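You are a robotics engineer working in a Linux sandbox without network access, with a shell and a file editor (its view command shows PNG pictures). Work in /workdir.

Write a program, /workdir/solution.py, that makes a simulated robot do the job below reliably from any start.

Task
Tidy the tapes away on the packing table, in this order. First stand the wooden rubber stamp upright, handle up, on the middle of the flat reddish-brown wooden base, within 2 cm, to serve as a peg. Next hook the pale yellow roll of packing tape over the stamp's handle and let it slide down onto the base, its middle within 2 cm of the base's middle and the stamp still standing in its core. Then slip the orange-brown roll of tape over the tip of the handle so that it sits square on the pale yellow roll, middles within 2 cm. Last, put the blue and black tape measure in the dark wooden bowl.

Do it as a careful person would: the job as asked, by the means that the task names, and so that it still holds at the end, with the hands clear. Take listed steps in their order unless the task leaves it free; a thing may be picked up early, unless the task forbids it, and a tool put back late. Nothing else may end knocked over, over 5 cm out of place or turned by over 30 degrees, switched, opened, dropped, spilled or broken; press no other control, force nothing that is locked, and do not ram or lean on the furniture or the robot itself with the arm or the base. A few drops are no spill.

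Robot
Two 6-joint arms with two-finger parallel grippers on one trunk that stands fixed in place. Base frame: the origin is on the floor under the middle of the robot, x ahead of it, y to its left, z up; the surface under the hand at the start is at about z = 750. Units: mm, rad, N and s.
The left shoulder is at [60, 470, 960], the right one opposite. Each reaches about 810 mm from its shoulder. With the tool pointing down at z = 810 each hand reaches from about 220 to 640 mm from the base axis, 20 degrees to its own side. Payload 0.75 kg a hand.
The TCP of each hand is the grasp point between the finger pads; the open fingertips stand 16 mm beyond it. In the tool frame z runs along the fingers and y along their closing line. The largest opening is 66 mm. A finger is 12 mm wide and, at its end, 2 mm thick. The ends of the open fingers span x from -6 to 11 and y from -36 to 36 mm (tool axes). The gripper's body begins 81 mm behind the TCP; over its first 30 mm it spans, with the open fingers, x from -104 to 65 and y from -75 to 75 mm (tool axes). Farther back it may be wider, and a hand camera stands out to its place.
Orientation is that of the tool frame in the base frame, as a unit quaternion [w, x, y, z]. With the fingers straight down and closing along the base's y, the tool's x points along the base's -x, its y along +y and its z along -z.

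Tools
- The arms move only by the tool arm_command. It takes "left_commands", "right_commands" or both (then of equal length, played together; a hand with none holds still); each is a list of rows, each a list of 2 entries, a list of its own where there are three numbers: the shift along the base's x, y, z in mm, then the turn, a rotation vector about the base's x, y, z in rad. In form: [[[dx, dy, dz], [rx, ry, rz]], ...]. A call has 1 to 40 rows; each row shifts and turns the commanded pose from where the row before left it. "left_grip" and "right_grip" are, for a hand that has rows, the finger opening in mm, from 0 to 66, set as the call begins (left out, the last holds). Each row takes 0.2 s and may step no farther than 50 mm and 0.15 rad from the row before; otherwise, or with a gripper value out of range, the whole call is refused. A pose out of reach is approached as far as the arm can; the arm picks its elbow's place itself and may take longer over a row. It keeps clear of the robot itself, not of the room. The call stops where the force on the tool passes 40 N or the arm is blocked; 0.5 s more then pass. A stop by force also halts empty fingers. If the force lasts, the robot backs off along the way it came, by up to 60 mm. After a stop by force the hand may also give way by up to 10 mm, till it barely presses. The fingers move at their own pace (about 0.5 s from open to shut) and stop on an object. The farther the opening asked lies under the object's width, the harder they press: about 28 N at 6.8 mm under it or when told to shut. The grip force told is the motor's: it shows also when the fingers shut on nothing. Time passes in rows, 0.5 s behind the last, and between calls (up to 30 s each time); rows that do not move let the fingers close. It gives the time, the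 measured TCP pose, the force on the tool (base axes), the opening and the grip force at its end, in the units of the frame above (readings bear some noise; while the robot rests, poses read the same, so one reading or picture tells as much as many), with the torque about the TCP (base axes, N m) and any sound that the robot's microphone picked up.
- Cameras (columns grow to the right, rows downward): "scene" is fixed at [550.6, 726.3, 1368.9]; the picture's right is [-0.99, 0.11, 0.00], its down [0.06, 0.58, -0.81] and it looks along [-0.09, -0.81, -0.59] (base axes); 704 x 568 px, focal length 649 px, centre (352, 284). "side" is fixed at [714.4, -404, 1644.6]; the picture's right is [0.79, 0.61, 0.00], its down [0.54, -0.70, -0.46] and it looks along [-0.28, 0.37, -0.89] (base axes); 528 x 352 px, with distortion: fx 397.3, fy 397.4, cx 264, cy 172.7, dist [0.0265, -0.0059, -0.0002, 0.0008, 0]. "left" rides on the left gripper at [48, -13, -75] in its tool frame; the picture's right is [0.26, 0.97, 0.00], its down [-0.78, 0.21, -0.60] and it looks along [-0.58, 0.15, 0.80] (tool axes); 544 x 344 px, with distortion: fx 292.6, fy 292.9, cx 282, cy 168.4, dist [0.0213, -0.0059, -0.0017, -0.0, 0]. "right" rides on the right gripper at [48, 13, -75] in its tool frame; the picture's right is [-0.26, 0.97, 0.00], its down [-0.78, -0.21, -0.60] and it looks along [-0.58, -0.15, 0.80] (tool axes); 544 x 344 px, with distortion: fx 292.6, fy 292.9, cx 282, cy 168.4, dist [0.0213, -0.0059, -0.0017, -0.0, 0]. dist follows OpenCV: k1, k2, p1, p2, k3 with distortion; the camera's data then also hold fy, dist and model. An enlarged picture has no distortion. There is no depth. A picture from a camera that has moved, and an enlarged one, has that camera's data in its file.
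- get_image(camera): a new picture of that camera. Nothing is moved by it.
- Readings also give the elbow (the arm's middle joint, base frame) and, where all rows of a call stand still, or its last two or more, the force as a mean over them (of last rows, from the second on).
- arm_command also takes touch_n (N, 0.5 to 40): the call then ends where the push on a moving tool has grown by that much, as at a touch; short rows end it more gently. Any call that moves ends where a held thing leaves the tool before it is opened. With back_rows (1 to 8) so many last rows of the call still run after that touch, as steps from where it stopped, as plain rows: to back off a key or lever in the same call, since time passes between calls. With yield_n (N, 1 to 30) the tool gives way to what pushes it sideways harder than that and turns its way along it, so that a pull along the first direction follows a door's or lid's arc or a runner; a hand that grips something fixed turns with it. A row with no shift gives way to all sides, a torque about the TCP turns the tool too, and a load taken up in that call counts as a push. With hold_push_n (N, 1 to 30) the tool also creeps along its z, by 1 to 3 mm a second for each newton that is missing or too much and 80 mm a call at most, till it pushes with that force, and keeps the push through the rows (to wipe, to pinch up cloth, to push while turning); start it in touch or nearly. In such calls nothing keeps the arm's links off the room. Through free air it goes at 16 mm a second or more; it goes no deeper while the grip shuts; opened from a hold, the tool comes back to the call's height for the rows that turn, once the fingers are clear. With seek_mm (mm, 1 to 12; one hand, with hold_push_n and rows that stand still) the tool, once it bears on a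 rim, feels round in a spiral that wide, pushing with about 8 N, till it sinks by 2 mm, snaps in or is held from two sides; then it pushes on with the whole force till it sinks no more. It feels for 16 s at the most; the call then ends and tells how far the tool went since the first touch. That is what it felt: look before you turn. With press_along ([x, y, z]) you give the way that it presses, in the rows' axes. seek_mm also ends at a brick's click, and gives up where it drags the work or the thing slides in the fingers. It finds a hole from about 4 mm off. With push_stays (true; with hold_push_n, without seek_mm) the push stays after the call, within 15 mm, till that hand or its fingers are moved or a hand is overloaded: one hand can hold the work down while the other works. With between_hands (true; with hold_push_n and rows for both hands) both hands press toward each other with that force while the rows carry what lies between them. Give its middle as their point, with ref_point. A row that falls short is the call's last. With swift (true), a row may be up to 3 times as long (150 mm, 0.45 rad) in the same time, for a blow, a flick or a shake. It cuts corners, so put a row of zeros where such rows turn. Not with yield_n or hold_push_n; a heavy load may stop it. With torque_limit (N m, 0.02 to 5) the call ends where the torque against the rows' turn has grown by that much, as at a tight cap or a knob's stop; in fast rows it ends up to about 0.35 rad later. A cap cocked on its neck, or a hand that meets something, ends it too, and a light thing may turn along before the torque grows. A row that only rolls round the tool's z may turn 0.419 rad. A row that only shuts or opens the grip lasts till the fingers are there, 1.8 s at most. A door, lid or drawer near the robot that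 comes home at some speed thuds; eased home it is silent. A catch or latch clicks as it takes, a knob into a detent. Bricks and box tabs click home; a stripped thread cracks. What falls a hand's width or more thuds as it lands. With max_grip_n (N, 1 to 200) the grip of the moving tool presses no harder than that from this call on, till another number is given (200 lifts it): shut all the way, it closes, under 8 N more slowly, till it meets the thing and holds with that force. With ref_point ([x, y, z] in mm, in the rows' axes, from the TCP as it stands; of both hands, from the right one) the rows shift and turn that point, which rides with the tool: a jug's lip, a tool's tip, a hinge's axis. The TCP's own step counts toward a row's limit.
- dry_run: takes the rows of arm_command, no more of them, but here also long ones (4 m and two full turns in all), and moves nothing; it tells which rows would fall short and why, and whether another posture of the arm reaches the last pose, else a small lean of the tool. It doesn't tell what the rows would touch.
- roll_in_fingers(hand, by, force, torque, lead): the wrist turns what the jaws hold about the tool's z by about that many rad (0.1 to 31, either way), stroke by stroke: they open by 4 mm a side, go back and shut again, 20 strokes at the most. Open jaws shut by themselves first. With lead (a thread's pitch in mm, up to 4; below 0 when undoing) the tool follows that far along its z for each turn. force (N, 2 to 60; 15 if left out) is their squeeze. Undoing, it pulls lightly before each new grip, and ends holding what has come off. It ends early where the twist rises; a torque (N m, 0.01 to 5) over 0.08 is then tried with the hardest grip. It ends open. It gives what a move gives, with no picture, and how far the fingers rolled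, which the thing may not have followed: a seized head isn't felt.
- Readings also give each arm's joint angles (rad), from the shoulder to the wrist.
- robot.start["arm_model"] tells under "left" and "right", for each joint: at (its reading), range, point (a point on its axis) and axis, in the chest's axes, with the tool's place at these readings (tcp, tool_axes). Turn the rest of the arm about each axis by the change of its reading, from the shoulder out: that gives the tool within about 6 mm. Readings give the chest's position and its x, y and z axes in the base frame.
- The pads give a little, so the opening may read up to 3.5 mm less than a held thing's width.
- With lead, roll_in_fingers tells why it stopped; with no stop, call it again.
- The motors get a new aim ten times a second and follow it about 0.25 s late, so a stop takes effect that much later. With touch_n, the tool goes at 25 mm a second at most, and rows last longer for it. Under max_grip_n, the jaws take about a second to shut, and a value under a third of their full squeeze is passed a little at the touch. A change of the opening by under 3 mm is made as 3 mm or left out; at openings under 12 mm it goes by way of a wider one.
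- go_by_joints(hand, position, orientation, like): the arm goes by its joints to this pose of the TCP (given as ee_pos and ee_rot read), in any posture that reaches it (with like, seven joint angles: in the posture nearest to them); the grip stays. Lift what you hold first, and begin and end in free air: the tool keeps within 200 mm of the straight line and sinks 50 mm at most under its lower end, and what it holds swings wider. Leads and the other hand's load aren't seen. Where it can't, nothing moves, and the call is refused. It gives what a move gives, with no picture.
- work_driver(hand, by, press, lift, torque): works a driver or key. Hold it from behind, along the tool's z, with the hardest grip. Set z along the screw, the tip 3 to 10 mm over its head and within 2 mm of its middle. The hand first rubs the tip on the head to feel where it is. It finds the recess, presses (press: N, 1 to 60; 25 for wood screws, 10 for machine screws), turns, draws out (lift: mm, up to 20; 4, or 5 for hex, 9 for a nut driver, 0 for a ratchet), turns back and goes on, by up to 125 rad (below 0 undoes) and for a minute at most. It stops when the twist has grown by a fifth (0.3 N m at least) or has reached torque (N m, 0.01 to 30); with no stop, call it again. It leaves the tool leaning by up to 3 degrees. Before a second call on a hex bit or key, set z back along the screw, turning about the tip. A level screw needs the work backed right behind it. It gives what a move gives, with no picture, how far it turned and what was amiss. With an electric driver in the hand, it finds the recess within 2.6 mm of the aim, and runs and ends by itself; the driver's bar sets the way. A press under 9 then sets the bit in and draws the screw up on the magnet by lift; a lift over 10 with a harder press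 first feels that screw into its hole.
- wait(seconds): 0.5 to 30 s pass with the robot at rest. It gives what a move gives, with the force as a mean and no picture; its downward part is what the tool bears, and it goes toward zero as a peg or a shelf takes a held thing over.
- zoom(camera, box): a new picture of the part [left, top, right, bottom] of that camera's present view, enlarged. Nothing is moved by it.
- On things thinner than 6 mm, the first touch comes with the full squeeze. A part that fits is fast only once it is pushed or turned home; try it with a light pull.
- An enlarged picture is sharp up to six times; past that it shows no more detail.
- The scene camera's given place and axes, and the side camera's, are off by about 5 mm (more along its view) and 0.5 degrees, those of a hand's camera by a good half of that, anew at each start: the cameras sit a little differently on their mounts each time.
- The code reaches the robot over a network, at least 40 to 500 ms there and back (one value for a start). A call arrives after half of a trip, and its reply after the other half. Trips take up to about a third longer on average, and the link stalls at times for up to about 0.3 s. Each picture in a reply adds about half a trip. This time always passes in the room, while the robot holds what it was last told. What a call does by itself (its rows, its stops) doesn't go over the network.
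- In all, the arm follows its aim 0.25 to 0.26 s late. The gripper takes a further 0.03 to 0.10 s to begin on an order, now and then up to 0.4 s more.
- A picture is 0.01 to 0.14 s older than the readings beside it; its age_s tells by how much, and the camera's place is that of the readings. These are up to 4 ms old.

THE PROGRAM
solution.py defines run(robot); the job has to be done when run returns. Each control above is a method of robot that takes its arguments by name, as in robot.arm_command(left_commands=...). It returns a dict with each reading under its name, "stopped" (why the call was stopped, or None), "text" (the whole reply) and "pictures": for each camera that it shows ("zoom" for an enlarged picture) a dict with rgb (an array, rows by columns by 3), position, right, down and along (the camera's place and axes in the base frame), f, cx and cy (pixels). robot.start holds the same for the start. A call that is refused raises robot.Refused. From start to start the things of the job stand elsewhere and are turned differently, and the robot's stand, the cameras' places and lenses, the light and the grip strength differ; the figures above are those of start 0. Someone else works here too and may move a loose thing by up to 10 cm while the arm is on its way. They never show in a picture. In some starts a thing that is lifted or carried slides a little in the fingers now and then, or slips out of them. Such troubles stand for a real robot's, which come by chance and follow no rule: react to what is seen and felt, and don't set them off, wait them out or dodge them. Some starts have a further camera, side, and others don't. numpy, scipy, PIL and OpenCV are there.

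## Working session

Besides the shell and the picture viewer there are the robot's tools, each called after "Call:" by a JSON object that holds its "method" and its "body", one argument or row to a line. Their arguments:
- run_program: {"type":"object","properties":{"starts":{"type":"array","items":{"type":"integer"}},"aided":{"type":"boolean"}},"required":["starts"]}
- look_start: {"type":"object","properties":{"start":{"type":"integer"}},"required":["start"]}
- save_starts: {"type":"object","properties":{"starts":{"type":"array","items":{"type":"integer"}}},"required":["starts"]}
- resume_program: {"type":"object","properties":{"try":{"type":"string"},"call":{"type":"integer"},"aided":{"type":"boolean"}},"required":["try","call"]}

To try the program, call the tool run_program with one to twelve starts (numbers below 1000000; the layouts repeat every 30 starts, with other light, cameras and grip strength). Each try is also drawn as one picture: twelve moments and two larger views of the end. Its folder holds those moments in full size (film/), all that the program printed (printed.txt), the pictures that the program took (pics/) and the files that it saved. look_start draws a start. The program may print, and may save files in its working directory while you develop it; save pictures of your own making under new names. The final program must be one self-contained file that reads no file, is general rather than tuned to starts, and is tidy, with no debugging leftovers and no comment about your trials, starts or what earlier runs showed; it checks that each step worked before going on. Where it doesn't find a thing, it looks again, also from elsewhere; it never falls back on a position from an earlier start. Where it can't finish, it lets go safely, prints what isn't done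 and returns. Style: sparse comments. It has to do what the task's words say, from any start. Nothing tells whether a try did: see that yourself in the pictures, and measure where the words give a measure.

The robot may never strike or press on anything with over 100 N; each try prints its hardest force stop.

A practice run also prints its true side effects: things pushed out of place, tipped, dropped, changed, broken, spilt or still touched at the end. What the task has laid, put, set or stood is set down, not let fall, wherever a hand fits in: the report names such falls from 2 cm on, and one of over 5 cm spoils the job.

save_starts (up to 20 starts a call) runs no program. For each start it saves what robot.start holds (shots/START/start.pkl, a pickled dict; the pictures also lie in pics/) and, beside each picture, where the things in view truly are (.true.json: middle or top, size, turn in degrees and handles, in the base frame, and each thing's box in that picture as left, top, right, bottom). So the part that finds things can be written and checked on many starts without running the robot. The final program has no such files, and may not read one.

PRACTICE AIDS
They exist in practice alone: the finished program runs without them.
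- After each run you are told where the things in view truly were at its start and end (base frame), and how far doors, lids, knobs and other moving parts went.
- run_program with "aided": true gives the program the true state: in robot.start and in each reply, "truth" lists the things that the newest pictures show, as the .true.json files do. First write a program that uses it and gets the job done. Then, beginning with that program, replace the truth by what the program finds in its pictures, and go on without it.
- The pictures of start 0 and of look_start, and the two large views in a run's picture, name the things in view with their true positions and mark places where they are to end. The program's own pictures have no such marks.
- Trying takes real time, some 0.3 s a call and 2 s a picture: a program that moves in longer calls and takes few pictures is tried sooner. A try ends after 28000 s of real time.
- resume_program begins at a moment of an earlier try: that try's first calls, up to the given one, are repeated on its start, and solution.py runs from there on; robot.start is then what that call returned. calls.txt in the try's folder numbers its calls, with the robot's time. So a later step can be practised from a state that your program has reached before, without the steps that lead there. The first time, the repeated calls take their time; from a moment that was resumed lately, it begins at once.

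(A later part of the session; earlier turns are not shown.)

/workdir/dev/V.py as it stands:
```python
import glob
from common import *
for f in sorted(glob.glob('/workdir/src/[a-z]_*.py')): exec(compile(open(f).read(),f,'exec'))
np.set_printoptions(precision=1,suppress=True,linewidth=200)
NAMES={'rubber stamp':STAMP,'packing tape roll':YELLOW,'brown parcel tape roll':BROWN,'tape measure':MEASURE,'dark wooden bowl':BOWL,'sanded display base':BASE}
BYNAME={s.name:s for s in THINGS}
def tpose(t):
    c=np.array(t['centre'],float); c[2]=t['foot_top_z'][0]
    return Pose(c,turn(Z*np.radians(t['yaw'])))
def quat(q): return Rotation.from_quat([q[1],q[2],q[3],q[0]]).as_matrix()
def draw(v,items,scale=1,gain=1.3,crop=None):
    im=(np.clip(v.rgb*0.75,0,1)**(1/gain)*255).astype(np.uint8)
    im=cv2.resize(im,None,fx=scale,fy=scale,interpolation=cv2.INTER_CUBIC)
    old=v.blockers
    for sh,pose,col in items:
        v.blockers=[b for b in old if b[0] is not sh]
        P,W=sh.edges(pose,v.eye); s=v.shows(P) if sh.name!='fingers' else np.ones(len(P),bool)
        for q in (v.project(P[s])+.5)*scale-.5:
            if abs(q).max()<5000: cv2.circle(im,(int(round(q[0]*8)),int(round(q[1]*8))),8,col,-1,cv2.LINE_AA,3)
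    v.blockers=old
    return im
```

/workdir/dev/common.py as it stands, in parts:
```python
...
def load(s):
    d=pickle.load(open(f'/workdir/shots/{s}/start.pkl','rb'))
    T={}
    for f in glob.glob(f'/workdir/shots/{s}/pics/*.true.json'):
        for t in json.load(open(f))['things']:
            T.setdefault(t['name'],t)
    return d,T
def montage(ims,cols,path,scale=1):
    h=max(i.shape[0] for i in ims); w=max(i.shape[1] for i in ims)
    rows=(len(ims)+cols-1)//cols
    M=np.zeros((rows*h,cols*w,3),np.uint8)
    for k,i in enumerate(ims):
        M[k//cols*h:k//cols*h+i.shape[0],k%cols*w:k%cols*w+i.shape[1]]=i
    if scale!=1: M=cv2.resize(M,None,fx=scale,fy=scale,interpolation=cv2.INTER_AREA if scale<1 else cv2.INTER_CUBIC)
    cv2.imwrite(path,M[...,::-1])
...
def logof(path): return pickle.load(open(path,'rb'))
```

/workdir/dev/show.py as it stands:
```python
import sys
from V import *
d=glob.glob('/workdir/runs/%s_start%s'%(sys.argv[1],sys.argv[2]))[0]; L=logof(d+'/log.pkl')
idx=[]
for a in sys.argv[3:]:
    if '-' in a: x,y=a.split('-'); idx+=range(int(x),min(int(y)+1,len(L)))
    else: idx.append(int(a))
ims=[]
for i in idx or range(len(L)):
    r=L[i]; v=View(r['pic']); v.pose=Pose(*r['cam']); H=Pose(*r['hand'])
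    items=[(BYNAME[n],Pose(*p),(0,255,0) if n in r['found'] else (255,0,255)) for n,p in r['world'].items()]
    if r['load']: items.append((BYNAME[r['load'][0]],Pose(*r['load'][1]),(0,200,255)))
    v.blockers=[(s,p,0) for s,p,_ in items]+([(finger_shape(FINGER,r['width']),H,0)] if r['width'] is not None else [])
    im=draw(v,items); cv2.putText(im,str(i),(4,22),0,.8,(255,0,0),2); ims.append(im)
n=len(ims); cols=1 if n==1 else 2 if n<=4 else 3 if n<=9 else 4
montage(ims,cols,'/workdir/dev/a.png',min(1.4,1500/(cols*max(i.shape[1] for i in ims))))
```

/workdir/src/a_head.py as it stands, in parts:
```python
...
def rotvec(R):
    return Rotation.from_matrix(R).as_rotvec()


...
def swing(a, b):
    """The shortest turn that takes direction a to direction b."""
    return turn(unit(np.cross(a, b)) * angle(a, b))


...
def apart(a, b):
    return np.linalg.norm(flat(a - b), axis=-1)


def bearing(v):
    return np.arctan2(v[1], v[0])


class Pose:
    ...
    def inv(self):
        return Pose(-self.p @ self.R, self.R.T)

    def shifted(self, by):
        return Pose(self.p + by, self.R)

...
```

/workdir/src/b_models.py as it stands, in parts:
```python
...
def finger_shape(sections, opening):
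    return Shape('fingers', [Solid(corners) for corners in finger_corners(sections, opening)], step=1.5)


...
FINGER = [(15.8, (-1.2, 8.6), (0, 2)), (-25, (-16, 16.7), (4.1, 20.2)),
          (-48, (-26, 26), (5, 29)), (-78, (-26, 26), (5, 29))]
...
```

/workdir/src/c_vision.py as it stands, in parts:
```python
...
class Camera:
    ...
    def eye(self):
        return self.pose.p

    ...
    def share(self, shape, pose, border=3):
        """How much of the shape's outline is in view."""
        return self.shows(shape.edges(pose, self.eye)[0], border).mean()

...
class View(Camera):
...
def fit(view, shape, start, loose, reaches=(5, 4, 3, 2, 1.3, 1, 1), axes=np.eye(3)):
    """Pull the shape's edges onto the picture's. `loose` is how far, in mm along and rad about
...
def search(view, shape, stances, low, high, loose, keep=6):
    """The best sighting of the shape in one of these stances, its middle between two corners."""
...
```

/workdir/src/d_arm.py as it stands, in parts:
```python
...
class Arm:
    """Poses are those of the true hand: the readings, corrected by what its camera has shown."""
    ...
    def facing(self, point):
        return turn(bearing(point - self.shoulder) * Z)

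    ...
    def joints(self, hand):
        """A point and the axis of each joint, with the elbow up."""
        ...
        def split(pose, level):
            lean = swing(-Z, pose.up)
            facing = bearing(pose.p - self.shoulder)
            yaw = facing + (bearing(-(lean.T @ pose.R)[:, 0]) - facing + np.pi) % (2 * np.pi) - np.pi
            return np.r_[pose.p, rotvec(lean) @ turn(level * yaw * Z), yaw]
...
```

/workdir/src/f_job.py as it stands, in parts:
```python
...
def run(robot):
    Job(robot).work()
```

Call:
{"method": "run_program", "body": {
  "starts": [0,17,1,2,3,4],
  "aided": true
}}

```text
start 0: the program ran to its end; ended at 178 s after 101 calls; force stops 0; side effects: tape measure is still touched; picture: runs/012_start0/film.png
truly, at the start (base frame, mm): rubber stamp middle [542.0, -340.0, 789.0], turned 90.0 degrees; sanded display base middle [428.0, -77.0, 760.0], turned 45.0 degrees; packing tape roll middle [393.0, -251.0, 774.0], turned 14.0 degrees; brown parcel tape roll middle [408.0, 103.0, 774.0], turned -49.0 degrees; tape measure middle [402.0, 325.0, 783.0], turned 43.0 degrees; wood bowl top [689.0, 111.0, 757.0], turned -4.0 degrees; dark red pen middle [627.0, -37.0, 757.0], turned 78.0 degrees; dark wooden bowl middle [689.0, 111.0, 778.0], turned -4.0 degrees
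truly, at the end (base frame, mm): rubber stamp middle [428.0, -75.0, 809.0], turned 113.0 degrees; sanded display base middle [428.0, -77.0, 760.0], turned 45.0 degrees; packing tape roll middle [432.0, -73.0, 794.0], turned -35.0 degrees; brown parcel tape roll middle [434.0, -66.0, 842.0], turned -5.0 degrees; tape measure middle [678.0, 99.0, 809.0], turned 158.0 degrees; wood bowl top [686.0, 107.0, 767.0], turned -7.0 degrees; dark wooden bowl middle [681.0, 102.0, 788.0], turned -7.0 degrees; dark red pen middle [627.0, -37.0, 757.0], turned 78.0 degrees; wooden dark dolphin carving middle [915.0, 119.0, 776.0], turned 46.0 degrees; wooden stingray carving middle [943.0, 210.0, 783.0], turned -144.0 degrees; tape reel middle [961.0, 7.0, 800.0], turned -121.0 degrees; wooden tan dolphin carving middle [959.0, 171.0, 784.0], turned -127.0 degrees; wooden orange shark carving middle [990.0, 117.0, 768.0], turned -98.0 degrees; tape dispenser middle [975.0, 4.0, 794.0], turned 78.0 degrees; white wrapping sheet middle [747.0, -219.0, 751.0], its own corners [[817.0, -459.0, 751.0], [936.0, -56.0, 751.0], [677.0, 21.0, 752.0], [558.0, -382.0, 750.0]], 100% lying open; white wrapping sheet middle [765.0, -222.0, 750.0], its own corners [[855.0, -455.0, 750.0], [939.0, -43.0, 750.0], [675.0, 11.0, 750.0], [591.0, -401.0, 750.0]], 100% lying open
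CRASH <run_path>.Trouble: the tape measure came down on something

start 17: the program ran to its end; ended at 80 s after 42 calls; force stops 0; side effects: packing tape is still touched; picture: runs/012_start17/film.png
truly, at the start (base frame, mm): rubber stamp middle [462.0, -245.0, 789.0], turned 90.0 degrees; sanded display base middle [422.0, 3.0, 760.0], turned -103.0 degrees; packing tape roll middle [347.0, -176.0, 774.0], turned -103.0 degrees; brown parcel tape roll middle [433.0, 134.0, 774.0], turned 103.0 degrees; tape measure middle [419.0, 372.0, 783.0], turned -14.0 degrees; wood bowl top [554.0, 316.0, 757.0], turned 10.0 degrees; dark wooden bowl middle [554.0, 316.0, 778.0], turned 10.0 degrees; dark red pen middle [577.0, 63.0, 757.0], turned 78.0 degrees
truly, at the end (base frame, mm): rubber stamp middle [425.0, 1.0, 809.0], turned 161.0 degrees; sanded display base middle [422.0, 3.0, 760.0], turned -103.0 degrees; packing tape roll middle [353.0, 55.0, 892.0], turned -175.0 degrees; brown parcel tape roll middle [433.0, 134.0, 774.0], turned 103.0 degrees; tape measure middle [419.0, 372.0, 783.0], turned -14.0 degrees; wood bowl top [554.0, 316.0, 757.0], turned 10.0 degrees; dark red pen middle [577.0, 63.0, 757.0], turned 78.0 degrees; dark wooden bowl middle [554.0, 316.0, 778.0], turned 10.0 degrees; white wrapping sheet middle [697.0, -119.0, 751.0], its own corners [[767.0, -358.0, 751.0], [886.0, 45.0, 751.0], [627.0, 121.0, 752.0], [508.0, -282.0, 750.0]], 100% lying open; white wrapping sheet middle [706.0, -128.0, 751.0], its own corners [[786.0, -364.0, 751.0], [888.0, 43.0, 751.0], [626.0, 109.0, 751.0], [524.0, -299.0, 750.0]], 100% lying open; white wrapping sheet middle [715.0, -122.0, 750.0], its own corners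 [[806.0, -354.0, 750.0], [889.0, 57.0, 750.0], [624.0, 111.0, 750.0], [541.0, -301.0, 750.0]], 100% lying open; white wrapping sheet middle [722.0, -128.0, 750.0], its own corners [[823.0, -356.0, 750.0], [888.0, 59.0, 750.0], [621.0, 101.0, 750.0], [556.0, -314.0, 750.0]], 100% lying open
CRASH <run_path>.Trouble: the stamp is not where it was

start 1: the program ran to its end; ended at 153 s after 67 calls; force stops 0; side effects: none; picture: runs/012_start1/film.png
truly, at the start (base frame, mm): rubber stamp middle [418.0, -377.0, 789.0], turned 90.0 degrees; sanded display base middle [407.0, -30.0, 760.0], turned -19.0 degrees; packing tape roll middle [374.0, -263.0, 774.0], turned 107.0 degrees; brown parcel tape roll middle [336.0, 137.0, 774.0], turned -85.0 degrees; tape measure middle [403.0, 398.0, 783.0], turned -152.0 degrees; wood bowl top [580.0, 150.0, 757.0], turned -99.0 degrees; dark wooden bowl middle [580.0, 150.0, 778.0], turned -99.0 degrees; dark red pen middle [577.0, 13.0, 757.0], turned 78.0 degrees
truly, at the end (base frame, mm): rubber stamp middle [409.0, -28.0, 809.0], turned 41.0 degrees; sanded display base middle [407.0, -30.0, 760.0], turned -19.0 degrees; packing tape roll middle [411.0, -27.0, 794.0], turned 62.0 degrees; brown parcel tape roll middle [419.0, 110.0, 774.0], turned -83.0 degrees; tape measure middle [403.0, 398.0, 783.0], turned -152.0 degrees; wood bowl top [580.0, 150.0, 757.0], turned -99.0 degrees; dark wooden bowl middle [580.0, 150.0, 778.0], turned -99.0 degrees; dark red pen middle [577.0, 13.0, 757.0], turned 78.0 degrees; carving wrapped in paper middle [624.0, -414.0, 766.0], turned 174.0 degrees; white wrapping sheet middle [697.0, -169.0, 751.0], its own corners [[767.0, -409.0, 751.0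], [886.0, -6.0, 751.0], [627.0, 71.0, 752.0], [508.0, -332.0, 750.0]], 100% lying open
CRASH <run_path>.Trouble: the brown roll is not under the hand

start 2: the program ran to its end; ended at 95 s after 51 calls; force stops 0; side effects: packing tape is still touched; picture: runs/012_start2/film.png
truly, at the start (base frame, mm): rubber stamp middle [310.0, -276.0, 789.0], turned 90.0 degrees; sanded display base middle [332.0, 77.0, 760.0], turned -54.0 degrees; packing tape roll middle [309.0, -151.0, 774.0], turned 25.0 degrees; brown parcel tape roll middle [343.0, 331.0, 774.0], turned -22.0 degrees; tape measure middle [489.0, 472.0, 783.0], turned -15.0 degrees; wood bowl top [629.0, 259.0, 757.0], turned 30.0 degrees; dark wooden bowl middle [629.0, 259.0, 778.0], turned 30.0 degrees; dark red pen middle [577.0, 113.0, 757.0], turned 78.0 degrees
truly, at the end (base frame, mm): rubber stamp middle [326.0, 78.0, 809.0], turned -152.0 degrees; sanded display base middle [332.0, 77.0, 760.0], turned -54.0 degrees; packing tape roll middle [309.0, 44.0, 893.0], turned -59.0 degrees; brown parcel tape roll middle [343.0, 331.0, 774.0], turned -22.0 degrees; tape measure middle [489.0, 472.0, 783.0], turned -15.0 degrees; wood bowl top [629.0, 259.0, 757.0], turned 30.0 degrees; dark red pen middle [577.0, 113.0, 757.0], turned 78.0 degrees; white wrapping sheet middle [697.0, -69.0, 751.0], its own corners [[767.0, -308.0, 751.0], [886.0, 95.0, 751.0], [627.0, 171.0, 752.0], [508.0, -232.0, 750.0]], 100% lying open; dark wooden bowl middle [629.0, 259.0, 778.0], turned 30.0 degrees; white wrapping sheet middle [706.0, -78.0, 751.0], its own corners [[786.0, -314.0, 751.0], [888.0, 93.0, 751.0], [626.0, 159.0, 751.0], [524.0, -249.0, 750.0]], 100%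 lying open; white wrapping sheet middle [715.0, -72.0, 750.0], its own corners [[806.0, -304.0, 750.0], [889.0, 107.0, 750.0], [624.0, 161.0, 750.0], [541.0, -251.0, 750.0]], 100% lying open; white wrapping sheet middle [722.0, -78.0, 750.0], its own corners [[823.0, -306.0, 750.0], [888.0, 109.0, 750.0], [621.0, 151.0, 750.0], [556.0, -264.0, 750.0]], 100% lying open
CRASH <run_path>.Trouble: the stamp is not where it was

start 3: the program ran to its end; ended at 68 s after 28 calls; force stops 0; side effects: stamp is still touched; picture: runs/012_start3/film.png
truly, at the start (base frame, mm): rubber stamp middle [299.0, -281.0, 789.0], turned 90.0 degrees; sanded display base middle [365.0, 40.0, 760.0], turned 80.0 degrees; packing tape roll middle [384.0, -105.0, 774.0], turned -165.0 degrees; brown parcel tape roll middle [340.0, 188.0, 774.0], turned 40.0 degrees; tape measure middle [304.0, 328.0, 783.0], turned -7.0 degrees; wood bowl top [447.0, 403.0, 757.0], turned 175.0 degrees; dark wooden bowl middle [447.0, 403.0, 778.0], turned 175.0 degrees; dark red pen middle [527.0, 63.0, 757.0], turned 78.0 degrees; white wrapping sheet middle [647.0, -119.0, 751.0], its own corners [[717.0, -359.0, 751.0], [836.0, 44.0, 751.0], [577.0, 121.0, 752.0], [458.0, -282.0, 750.0]], 100% lying open; white wrapping sheet middle [656.0, -128.0, 751.0], its own corners [[736.0, -364.0, 751.0], [838.0, 43.0, 751.0], [576.0, 108.0, 751.0], [474.0, -299.0, 750.0]], 100% lying open; white wrapping sheet middle [665.0, -122.0, 750.0], its own corners [[755.0, -355.0, 750.0], [839.0, 57.0, 750.0], [575.0, 111.0, 750.0], [491.0, -301.0, 750.0]], 100% lying open; white wrapping sheet middle [672.0, -128.0, 750.0], its own corners [[772.0, -357.0, 750.0], [838.0, 58.0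, 750.0], [572.0, 101.0, 750.0], [506.0, -314.0, 750.0]], 100% lying open; carving wrapped in paper middle [574.0, -364.0, 766.0], turned 174.0 degrees
truly, at the end (base frame, mm): rubber stamp middle [377.0, 57.0, 809.0], turned -152.0 degrees; sanded display base middle [365.0, 40.0, 760.0], turned 80.0 degrees; packing tape roll middle [384.0, -105.0, 774.0], turned -165.0 degrees; brown parcel tape roll middle [340.0, 188.0, 774.0], turned 40.0 degrees; tape measure middle [304.0, 328.0, 783.0], turned -7.0 degrees; wood bowl top [447.0, 403.0, 757.0], turned 175.0 degrees; dark red pen middle [527.0, 63.0, 757.0], turned 78.0 degrees; dark wooden bowl middle [447.0, 403.0, 778.0], turned 175.0 degrees; white wrapping sheet middle [647.0, -119.0, 751.0], its own corners [[717.0, -359.0, 751.0], [836.0, 44.0, 751.0], [577.0, 121.0, 752.0], [458.0, -282.0, 750.0]], 100% lying open; white wrapping sheet middle [656.0, -128.0, 751.0], its own corners [[736.0, -364.0, 751.0], [838.0, 43.0, 751.0], [576.0, 108.0, 751.0], [474.0, -299.0, 750.0]], 100% lying open; white wrapping sheet middle [665.0, -122.0, 750.0], its own corners [[755.0, -355.0, 750.0], [839.0, 57.0, 750.0], [575.0, 111.0, 750.0], [491.0, -301.0, 750.0]], 100% lying open; white wrapping sheet middle [672.0, -128.0, 750.0], its own corners [[772.0, -357.0, 750.0], [838.0, 58.0, 750.0], [572.0, 101.0, 750.0], [506.0, -314.0, 750.0]], 100% lying open
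CRASH <run_path>.Trouble: the stamp did not go all the way down

start 4: the program ran to its end; ended at 156 s after 67 calls; force stops 0; side effects: none; picture: runs/012_start4/film.png
truly, at the start (base frame, mm): rubber stamp middle [364.0, -389.0, 789.0], turned 90.0 degrees; sanded display base middle [429.0, -21.0, 760.0], turned -75.0 degrees; packing tape roll middle [329.0, -177.0, 774.0], turned -89.0 degrees; brown parcel tape roll middle [359.0, 129.0, 774.0], turned -135.0 degrees; tape measure middle [467.0, 369.0, 783.0], turned -172.0 degrees; wood bowl top [555.0, 258.0, 757.0], turned -72.0 degrees; dark red pen middle [577.0, 13.0, 757.0], turned 78.0 degrees; dark wooden bowl middle [555.0, 258.0, 778.0], turned -72.0 degrees; white wrapping sheet middle [697.0, -169.0, 751.0], its own corners [[767.0, -409.0, 751.0], [886.0, -6.0, 751.0], [627.0, 71.0, 752.0], [508.0, -332.0, 750.0]], 100% lying open; white wrapping sheet middle [706.0, -178.0, 751.0], its own corners [[786.0, -414.0, 751.0], [888.0, -7.0, 751.0], [626.0, 58.0, 751.0], [524.0, -349.0, 750.0]], 100% lying open
truly, at the end (base frame, mm): rubber stamp middle [432.0, -23.0, 809.0], turned -155.0 degrees; sanded display base middle [429.0, -21.0, 760.0], turned -75.0 degrees; packing tape roll middle [432.0, -22.0, 794.0], turned -174.0 degrees; brown parcel tape roll middle [400.0, 115.0, 774.0], turned -117.0 degrees; tape measure middle [467.0, 369.0, 783.0], turned -172.0 degrees; wood bowl top [555.0, 258.0, 757.0], turned -72.0 degrees; dark wooden bowl middle [555.0, 258.0, 778.0], turned -72.0 degrees; dark red pen middle [577.0, 13.0, 757.0], turned 78.0 degrees; white wrapping sheet middle [697.0, -169.0, 751.0], its own corners [[767.0, -409.0,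 751.0], [886.0, -6.0, 751.0], [627.0, 71.0, 752.0], [508.0, -332.0, 750.0]], 100% lying open; carving wrapped in paper middle [624.0, -414.0, 766.0], turned 174.0 degrees; white wrapping sheet middle [706.0, -178.0, 751.0], its own corners [[786.0, -414.0, 751.0], [888.0, -7.0, 751.0], [626.0, 58.0, 751.0], [524.0, -349.0, 750.0]], 100% lying open
CRASH <run_path>.Trouble: the left arm stopped in row 6 (left hand): the held thing left the tool; the commanded pose is now the measured one
```

```bash
cd /workdir; cat > dev/lg.sh <<'EOF'
#!/bin/bash
# lg.sh run start from to  : log lines for calls from..to
awk -v a=${3:-0} -v b=${4:-9999} '$1+0>=a && $1+0<=b && $1 ~ /^[0-9]+$/' /workdir/runs/$1_start$2/log.txt | grep -v -e ' look ' -e Traceback | sed -e 's/  */ /g' -e 's/\[ /[/g' | cut -d' ' -f2,4- | cut -c1-170
EOF
chmod +x dev/lg.sh; grep -h REL runs/012_*/log.txt | sed 's/  */ /g'; echo; dev/lg.sh 012 3 17 28; echo; dev/lg.sh 012 4 60 67; echo; dev/lg.sh 012 1 62 67; echo; dev/lg.sh 012 0 92 101
cd dev; python - <<'EOF'
import subprocess,cv2,numpy as np
from common import *
ims=[]
for s,i in ((17,9),(2,9),(3,3),(3,4),(0,21),(1,13)):
    subprocess.run(['python','show.py','012',str(s),'%d-%d'%(i,i)]); ims.append(cv2.resize(cv2.imread('a.png')[...,::-1],(544,344),interpolation=cv2.INTER_AREA))
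montage(ims,3,'a.png')
EOF
```

```text
 15 39 REL stamp dist 66 err [ 0.7 2.9 -0.3] true tilt 1
 19 43 REL stamp dist 4 err [ 1.1 -0.2 0.7] true tilt 0
 41 77 REL yello dist 67 err [-1.8 1.2 9.3] true tilt 6
 45 82 REL yello dist 6 err [1.4 2.8 5.3] true tilt 4
 69 118 REL brown dist 113 err [ 0.1 4.1 -0.4] true tilt 3
 97 171 REL tape dist 107 err [10.7 -5.9 3.4] true tilt 5
 15 50 REL stamp dist 106 err [-1. 6. -2.2] true tilt 2
 19 56 REL stamp dist 7 err [2. 0.6 0.5] true tilt 1
 43 101 REL yello dist 90 err [-0.8 6.4 -1. ] true tilt 1
 15 37 REL stamp dist 108 err [ 0. 5.3 -1. ] true tilt 1
 19 42 REL stamp dist 5 err [1.7 0.5 0.8] true tilt 1
 39 73 REL yello dist 192 err [-1.4 0.2 0.3] true tilt 0
 19 52 REL stamp dist 70 err [-6.2 -1.7 -6.8] true tilt 1
 23 55 REL stamp dist 7 err [-5.4 -6.2 -8.5] true tilt 1
 18 52 REL stamp dist 125 err [ 9.3 11.7 15.1] true tilt 1
 22 58 REL stamp dist 7 err [ 1.7 14.7 13.9] true tilt 3
 15 47 REL stamp dist 124 err [3.2 1.5 0.9] true tilt 5
 19 53 REL stamp dist 1 err [2.4 1.3 0.2] true tilt 8
 42 100 REL yello dist 103 err [ 0.5 -2.4 -1.3] true tilt 3

17 r 2 [0 1 16] -> [251.2 56.2 873.4] F [8 21 -2] w 29.9 
17 TRUE stamp [254, 47, 836] yaw -152 tilt 1 foot 796
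18 #3 brown 0.56/0.81/0.84 base 0.54/0.90/0.67 | tilt [-0.4 0.3] off [-13.8 -12. 4.9]
18 load [13.5 -0.6 25.3] tilt 2.5 mid [234.7 41.3 850. ] 0.84/0.80/0.70
18 REL stamp dist 125 err [9.3 11.7 15.1] true tilt 1
19 r 8 [126 -1 -37] -> [375.4 56.5 855.5] F [-14 -22 0] w 29.9 
19 TRUE stamp [378, 47, 819] yaw -153 tilt 3 foot 778
20 r 2 [-2 2 -8] -> [374.8 56.7 847.9] F [-9 -14 2] w 29.9 
20 TRUE stamp [377, 47, 812] yaw -153 tilt 4 foot 771
21 r 2 [0 -4 -8] -> [375.5 57.4 845.6] F [9 15 12] w 29.7 
21 TRUE stamp [378, 48, 809] yaw -153 tilt 3 foot 770
22 #4 base 1.00/0.90/0.31 | tilt [-0.3 0.4] off [-9.2 -17.3 4.9]
22 load [13.3 -0.7 24.7] tilt 1.2 mid [364.2 36.2 822.8] 0.81/0.88/0.72
22 REL stamp dist 7 err [1.7 14.7 13.9] true tilt 3
23 r 2 [-5 8 2] -> [372.1 61.3 846. ] F [-13 -23 3] w 29.5 
23 TRUE stamp [375, 51, 810] yaw -153 tilt 4 foot 770
24 r 2 [-2 1 -2] -> [371.2 62.9 845.9] F [-14 -22 3] w 29.5 
24 TRUE stamp [374, 53, 810] yaw -153 tilt 3 foot 770
25 r 2 [-1 -3 -6] -> [371.1 63.9 845.7] F [11 16 14] w 29.5 
26 r 2 [-1 -2 -2] -> [370.1 62.7 845.4] F [-8 -16 6] w 29.5 
26 TRUE stamp [373, 53, 810] yaw -154 tilt 3 foot 770
27 r 5 [3 -1 -19] -> [374.6 66.1 842.4] F [5 9 21] w 28.4 
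27 TRUE stamp [376, 56, 809] yaw -152 tilt 0 foot 770
28 r 2 [3 4 17] -> [374.9 66.1 842.7] F [-9 -14 8] w 28.3 
28 TROUBLE the stamp did not go all the way down
28 world yello [378 -104 774] brown [338 215 774] base [359 41 760] bowl [440 404 778] tape [298 326 784]
28 cpu 9

60 l 3 [0 0 0] -> [382.7 224.7 873.5] F [-10 6 1] w 36.0 
61 l 11 [16 -106 -47] -> [402.5 116.6 829.2] F [4 -2 6] w 36.0 
62 #13 brown 0.91/0.90/0.33 yello 0.70/0.91/0.43 | tilt [1.6 -0.2] off [-6.6 1.1 -3.7]
63 l 5 [4 1 -32] -> [401.8 118.5 793.4] F [-11 8 5] w 36.0 
64 l 3 [0 0 0] -> [403.2 118. 793.2] F [-4 3 6] w 12.2 
65 l 5 [5 -3 50] -> [402.8 119.1 820.1] F [-1 1 -11] w 12.2 
65 TRUE brown roll [360, 131, 801] yaw -136 tilt 1 foot 776
66 #14 | tilt [1.6 -0.2] off [-6.6 1.1 -3.7]
66 load [6.8 -43.6 13.9] tilt 1.9 mid [354.5 133.4 801.5] 0.79/0.64/0.24
66 place left
66 find left yellow roll
67 l 7 [-2 2 94] -> [405. 117. 911.] F [0 -1 0] w 0.0 stopped in row 6 (left hand): the held thing left the tool; the commanded pose is now the measured one
67 TRUE brown roll [400, 115, 774] yaw -117 tilt 0 foot 750
67 TROUBLE the left arm stopped in row 6 (left hand): the held thing left the tool; the commanded pose is now the measured one
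67 world base [421 -20 760] bowl [547 259 778] tape [458 371 784] stamp [427 -20 809] yello [427 -19 794]
67 cpu 16

62 l 3 [0 0 0] -> [289.2 489.8 1051.8] F [0 0 0] w 65.9 
62 find left brown roll
63 l 34 [126 -312 -179] -> [414.1 179.1 871.2] F [-18 9 1] w 65.9 
64 #12 brown 0.79/0.93/0.83 | tilt [-2.8 -1.8] off [-4.5 -13.7 5.9]
65 l 3 [0 0 0] -> [413.9 178.9 871. ] F [-17 9 1] w 36.0 
66 l 11 [-62 -74 -52] -> [354.8 104. 823.3] F [3 -4 6] w 36.0 
66 TRUE brown roll [385, 121, 774] yaw -83 tilt 0 foot 750
67 TRUE brown roll [419, 110, 774] yaw -83 tilt 0 foot 750
67 #13 | tilt [-2.8 -1.8] off [-4.5 -13.7 5.9]
67 TROUBLE the brown roll is not under the hand
67 cpu 15

92 #20 | tilt [1. -1.4] off [-11.5 -11.4 -3.2]
92 load [10.7 -0.5 15.7] tilt 2.5 mid [396.6 319.3 805.6] 0.66/0.65/0.56
92 place left
92 find left bowl
93 l 8 [-3 -1 115] -> [413.7 333.2 941.1] F [-1 1 -13] w 31.5 
93 TRUE tape measure [404, 329, 918] yaw 41 tilt 3 foot 882
94 l 32 [156 -283 -14] -> [570.5 52.2 932.9] F [-12 12 0] w 31.5 
94 TRUE tape measure [585, 51, 899] yaw 159 tilt 9 foot 860
95 l 2 [2 3 33] -> [572.2 50.3 937.3] F [21 -23 -4] w 31.5 
95 TRUE tape measure [588, 47, 903] yaw 158 tilt 6 foot 866
96 l 5 [-2 3 -86] -> [570.7 55.3 887.3] F [2 -4 4] w 31.5 
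96 TRUE tape measure [587, 50, 854] yaw 158 tilt 5 foot 818
97 #21 bowl 0.72/0.75/0.46 | tilt [4.4 -0.6] off [20.6 -1.6 -7.9]
97 load [11.9 -0.7 20.6] tilt 2.8 mid [598.9 51.3 856.9] 0.52/0.58/0.54
97 REL tape dist 107 err [10.7 -5.9 3.4] true tilt 5
98 l 7 [95 53 8] -> [662.5 109.8 886.8] F [-25 17 -1] w 31.5 
98 TRUE tape measure [675, 102, 845] yaw 158 tilt 7 foot 807
99 l 2 [0 -4 -4] -> [664.8 109.5 883.8] F [-14 10 1] w 31.5 
99 TRUE tape measure [677, 101, 842] yaw 158 tilt 6 foot 804
176 6 [-4 1 -50] -> [664.7 107.6 850.4] F [4 -2 9] w 31.5 
176 tape measure [677, 99, 809] yaw 158 tilt 6 foot 772
176 bowl [681, 102, 788] yaw -7 tilt 21 foot 733
177 2 [2 -1 13] -> [664.9 107.7 850.3] F [1 1 2] w 31.5 
177 the tape measure came down on something
177 base [421 -90 760] bowl [692 104 778] stamp [421 -90 809] yello [424 -86 794] brown [426 -84 842]
177 17
```

View /workdir/dev/a.png

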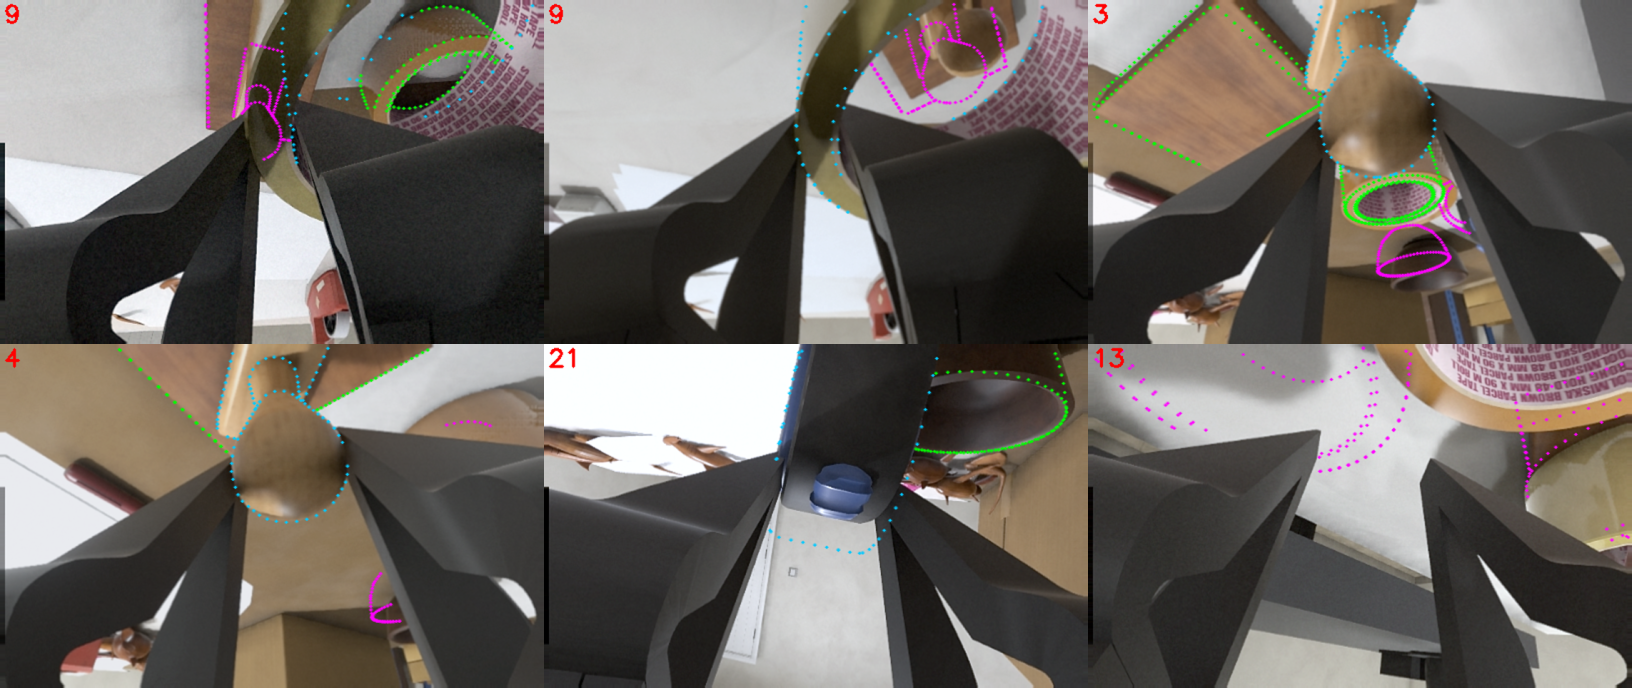

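```bash
cd /workdir/dev; cat > t12.py <<'EOF'
# gather well-fitted sightings (raw frame) with truth
from V import *
import sys
from multiprocessing import Pool
class R: pass
def one(d):
    s=int(d.split('start')[1]); r=R(); r.start=load(s%30 if s>39 else s)[0]; L=logof(d+'/log.pkl'); out=[]
    for k,e in enumerate(L):
        if e['side'] is None: continue
        v=View(e['pic']); raw=v.pose; H=Pose(*e['hand']); cam=Pose(*e['cam']); mount=H.inv()@cam
        nom=Pose([48,13 if e['side']=='right' else -13,-75],mount.R); reading=raw@nom.inv()
        v.pose=cam; W={BYNAME[n]:Pose(*p) for n,p in e['world'].items()}
        for sh,p in W.items():
            t=e['truth'].get(sh.name)
            if not t or t['tilt']>1 or apart(p.p,H.p)>260: continue
            v.blockers=[(finger_shape(FINGER,e['width']),H,1.5)]+[(a,b,2) for a,b in W.items() if a is not sh]+([(BYNAME[e['load'][0]],Pose(*e['load'][1]),2)] if e['load'] else [])
            if v.share(sh,p)<0.4: continue
            g=search(v,sh,[p.shifted(z*Z) for z in (-10,0,10)],p(sh.middle)-25,p(sh.middle)+25,[30,30,15,.06,.06,.2])
            if g is None: continue
            g=fit(v,sh,g.pose,[30,30,15,.06,.06,.2])
            if g.outline>.68 and g.colour>.6:
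                rel=H.inv()@g.pose
                out.append(dict(s=d[-13:],side=e['side'],k=k,n=sh.name,read=(reading.p,reading.R),rel=(rel.p,rel.R),true=np.array(t['centre']),yaw=t['yaw'],load=e['load'][0] if e['load'] else None,share=g.in_view,doubt=g.doubt))
    return out
if __name__=='__main__':
    D=sum((glob.glob('../runs/%s_*'%a) for a in sys.argv[1:]),[])
    O=sum(Pool(2).map(one,D),[]); pickle.dump(O,open('t12.pkl','wb')); print(len(O))
EOF
python t12.py 011 012; cat > t13.py <<'EOF'
from V import *
class R: pass
r=R(); r.start=load(0)[0]; arms={s:Arm(r,s) for s in ('left','right')}
O=logof('t12.pkl'); G={}
for o in O: G.setdefault((o['s'],o['side']),[]).append(o)
def rows(o):
    a=arms[o['side']]; H=Pose(*o['read']); sh=BYNAME[o['n']]; P=H@Pose(*o['rel']); m=P(sh.middle)
    pts,ax=a.joints(H); J=np.vstack([np.cross(ax,m-pts).T,ax.T])
    y=np.r_[o['true']-m,rotvec(swing(P.up,Z))[:2],0.]; sig=np.r_[np.hypot(1.3,o['doubt'][:3]),np.hypot(sh.tilt_doubt,o['doubt'][3:5]),1e3]
    if sh.yaw_period: y[5]=(np.radians(o['yaw'])-bearing(P.R[:,0])+np.pi/2)%np.pi-np.pi/2; sig[5]=.015
    com=H([-10,0,-120]); tau=np.cross(com-pts,-Z); tau=np.sum(tau*ax,1)
    tl=np.sum(np.cross(H.p-pts,-Z)*ax,1)*{None:0,'stamp':.3,'tape measure':1.3}.get(o['load'],1)
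    return J,y,sig,tau,tl
for model in ('const','joint','joint+tau','joint+tau+sign'):
    A=[];B=[];S=[]; n=len(G)
    for i,(k,os_) in enumerate(G.items()):
        for o in os_:
            J,y,sig,tau,tl=rows(o); a=np.zeros((6,6*n+18))
            if model=='const':
                F=arms[o['side']].facing(o['read'][0]); m=(Pose(*o['read'])@Pose(*o['rel']))(BYNAME[o['n']].middle)-o['read'][0]
                J=np.block([[np.eye(3)*300,np.cross(F.T,m).T],[np.zeros((3,3)),F]])
            a[:,6*i:6*i+6]=J
            if 'tau' in model: a[:,-18:-12]=J*(tau-[0,450,300,0,0,0])/300; a[:,-12:-6]=J*tl/1000
            if 'sign' in model: a[:,-6:]=J*np.tanh(tau/5)*[0,0,0,1,1,1]
            A.append(a);B.append(y);S.append(sig)
    A=np.vstack(A);B=np.concatenate(B);S=np.concatenate(S); w=1/S
    for it in range(5):
        x=np.linalg.solve(A.T*w*w@A+np.eye(A.shape[1])/.05**2,A.T@(w*w*B)); e=B-A@x; w=1/S/np.sqrt(1+(e/S/2)**2)
    e=e.reshape(-1,6); ok=S.reshape(-1,6)[:,3]<.02
    print(model,'pos rms',np.sqrt((e[:,:3]**2).mean(0)),'tilt',np.degrees(np.sqrt((e[ok,3:5]**2).mean(0))),'raw',np.sqrt((B.reshape(-1,6)[:,:3]**2).mean(0)),'shared',(x[-18:]*1e3).round(0).reshape(3,6).tolist())
    if model=='joint+tau':
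        q=x[:-18].reshape(-1,6)*1e3; print(np.c_[q,[len(v) for v in G.values()]].round(0)); print(list(G))
EOF
python t13.py
```

```text
88
const pos rms [1.9 2.5 2.5] tilt [0.6 0.6] raw [5.6 5.9 4.8] shared [[0.0, 0.0, 0.0, 0.0, 0.0, 0.0], [0.0, 0.0, 0.0, 0.0, 0.0, 0.0], [0.0, 0.0, 0.0, 0.0, 0.0, 0.0]]
joint pos rms [1.1 2.6 1.7] tilt [0.5 0.7] raw [5.6 5.9 4.8] shared [[0.0, 0.0, 0.0, 0.0, 0.0, 0.0], [0.0, 0.0, 0.0, 0.0, 0.0, 0.0], [0.0, 0.0, 0.0, 0.0, 0.0, 0.0]]
joint+tau pos rms [1.  2.6 1.8] tilt [0.5 0.6] raw [5.6 5.9 4.8] shared [[0.0, 0.0, -18.0, 11.0, 47.0, 0.0], [0.0, -3.0, 4.0, -20.0, 15.0, 0.0], [0.0, 0.0, 0.0, 0.0, 0.0, 0.0]]
[[-10.   1. -13.  19.  27.  30.  14.]
 [-21.   0.  -9.  38.  26.  61.   2.]
 [-12.  -7.  -3.  49.  -2.  29.  10.]
 [-15.  -7.  -7.  25.  31.  18.   7.]
 [-15.  11. -23.  15.  42. -27.  12.]
 [-17.   4.  -3.  28. -16. -23.   2.]
 [ -7.  14. -12. -36.  29.  39.   2.]
 [ -8.  -2.  -8.  31.   4.  47.  14.]
 [ 17.  -7.  -2. -49.   3.  31.   1.]
 [-12.  -9.   1.  48.  -7.  29.   9.]
 [ -9.  -1. -12.  18.  27.  32.  14.]
 [ 12.  18. -17.  42. -10.  30.   1.]]
[('ns/011_start0', 'right'), ('ns/011_start0', 'left'), ('s/011_start17', 'right'), ('ns/012_start2', 'right'), ('ns/012_start4', 'right'), ('ns/012_start4', 'left'), ('ns/012_start3', 'right'), ('ns/012_start1', 'right'), ('ns/012_start1', 'left'), ('s/012_start17', 'right'), ('ns/012_start0', 'right'), ('ns/012_start0', 'left')]
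joint+tau+sign pos rms [1.  2.5 1.8] tilt [0.5 0.6] raw [5.6 5.9 4.8] shared [[0.0, -0.0, -17.0, -24.0, 32.0, -0.0], [0.0, -3.0, 3.0, -24.0, 18.0, 0.0], [0.0, 0.0, 0.0, 3.0, 2.0, -0.0]]
```

```bash
cd /workdir; ls; ls dev src runs; wc -l src/*.py; cat dev/build.sh
```

```text
__pycache__
all.txt
dev
pics
runs
shots
solution.py
src
start0
dev:
V.py
__pycache__
a.png
b.png
build.sh
calib.py
calib2.py
common.py
lg.sh
lib0.py
m0.png
m1.png
m2.png
m3.png
mstat.py
sets.pkl
show.py
t1.py
t10.py
t11.py
t12.pkl
t12.py
t13.py
t2.pkl
t2.py
t3.py
t4.py
t5.py
t6.py
t7.py
t8.py
t9.py
x_debug.py
x_motion.py
x_motion2.py

runs:
003_start0
004_start12
005_start11
006_start28
006_start35
006_start4
007_start17
007_start2
007_start24
007_start30
008_start17
008_start2
009_start17
009_start2
010_start17
010_start2
010_start28
011_start0
011_start17
012_start0
012_start1
012_start17
012_start2
012_start3
012_start4

src:
a_head.py
b_models.py
c_vision.py
d_arm.py
e_plan.py
f_job.py
   77 src/a_head.py
  171 src/b_models.py
  234 src/c_vision.py
  192 src/d_arm.py
  103 src/e_plan.py
  189 src/f_job.py
  966 total
#!/bin/bash
# usage: build.sh [extra dev files...]
cd /workdir
python - "$@" <<'PY'
import glob,sys
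parts=[open(f).read().strip('\n') for f in sorted(glob.glob('src/[a-z]_*.py'))]+[open(f).read().strip('\n') for f in sys.argv[1:]]
open('solution.py','w').write('\n\n\n'.join(parts)+'\n')
PY
python -m py_compile solution.py && wc -l solution.py
```

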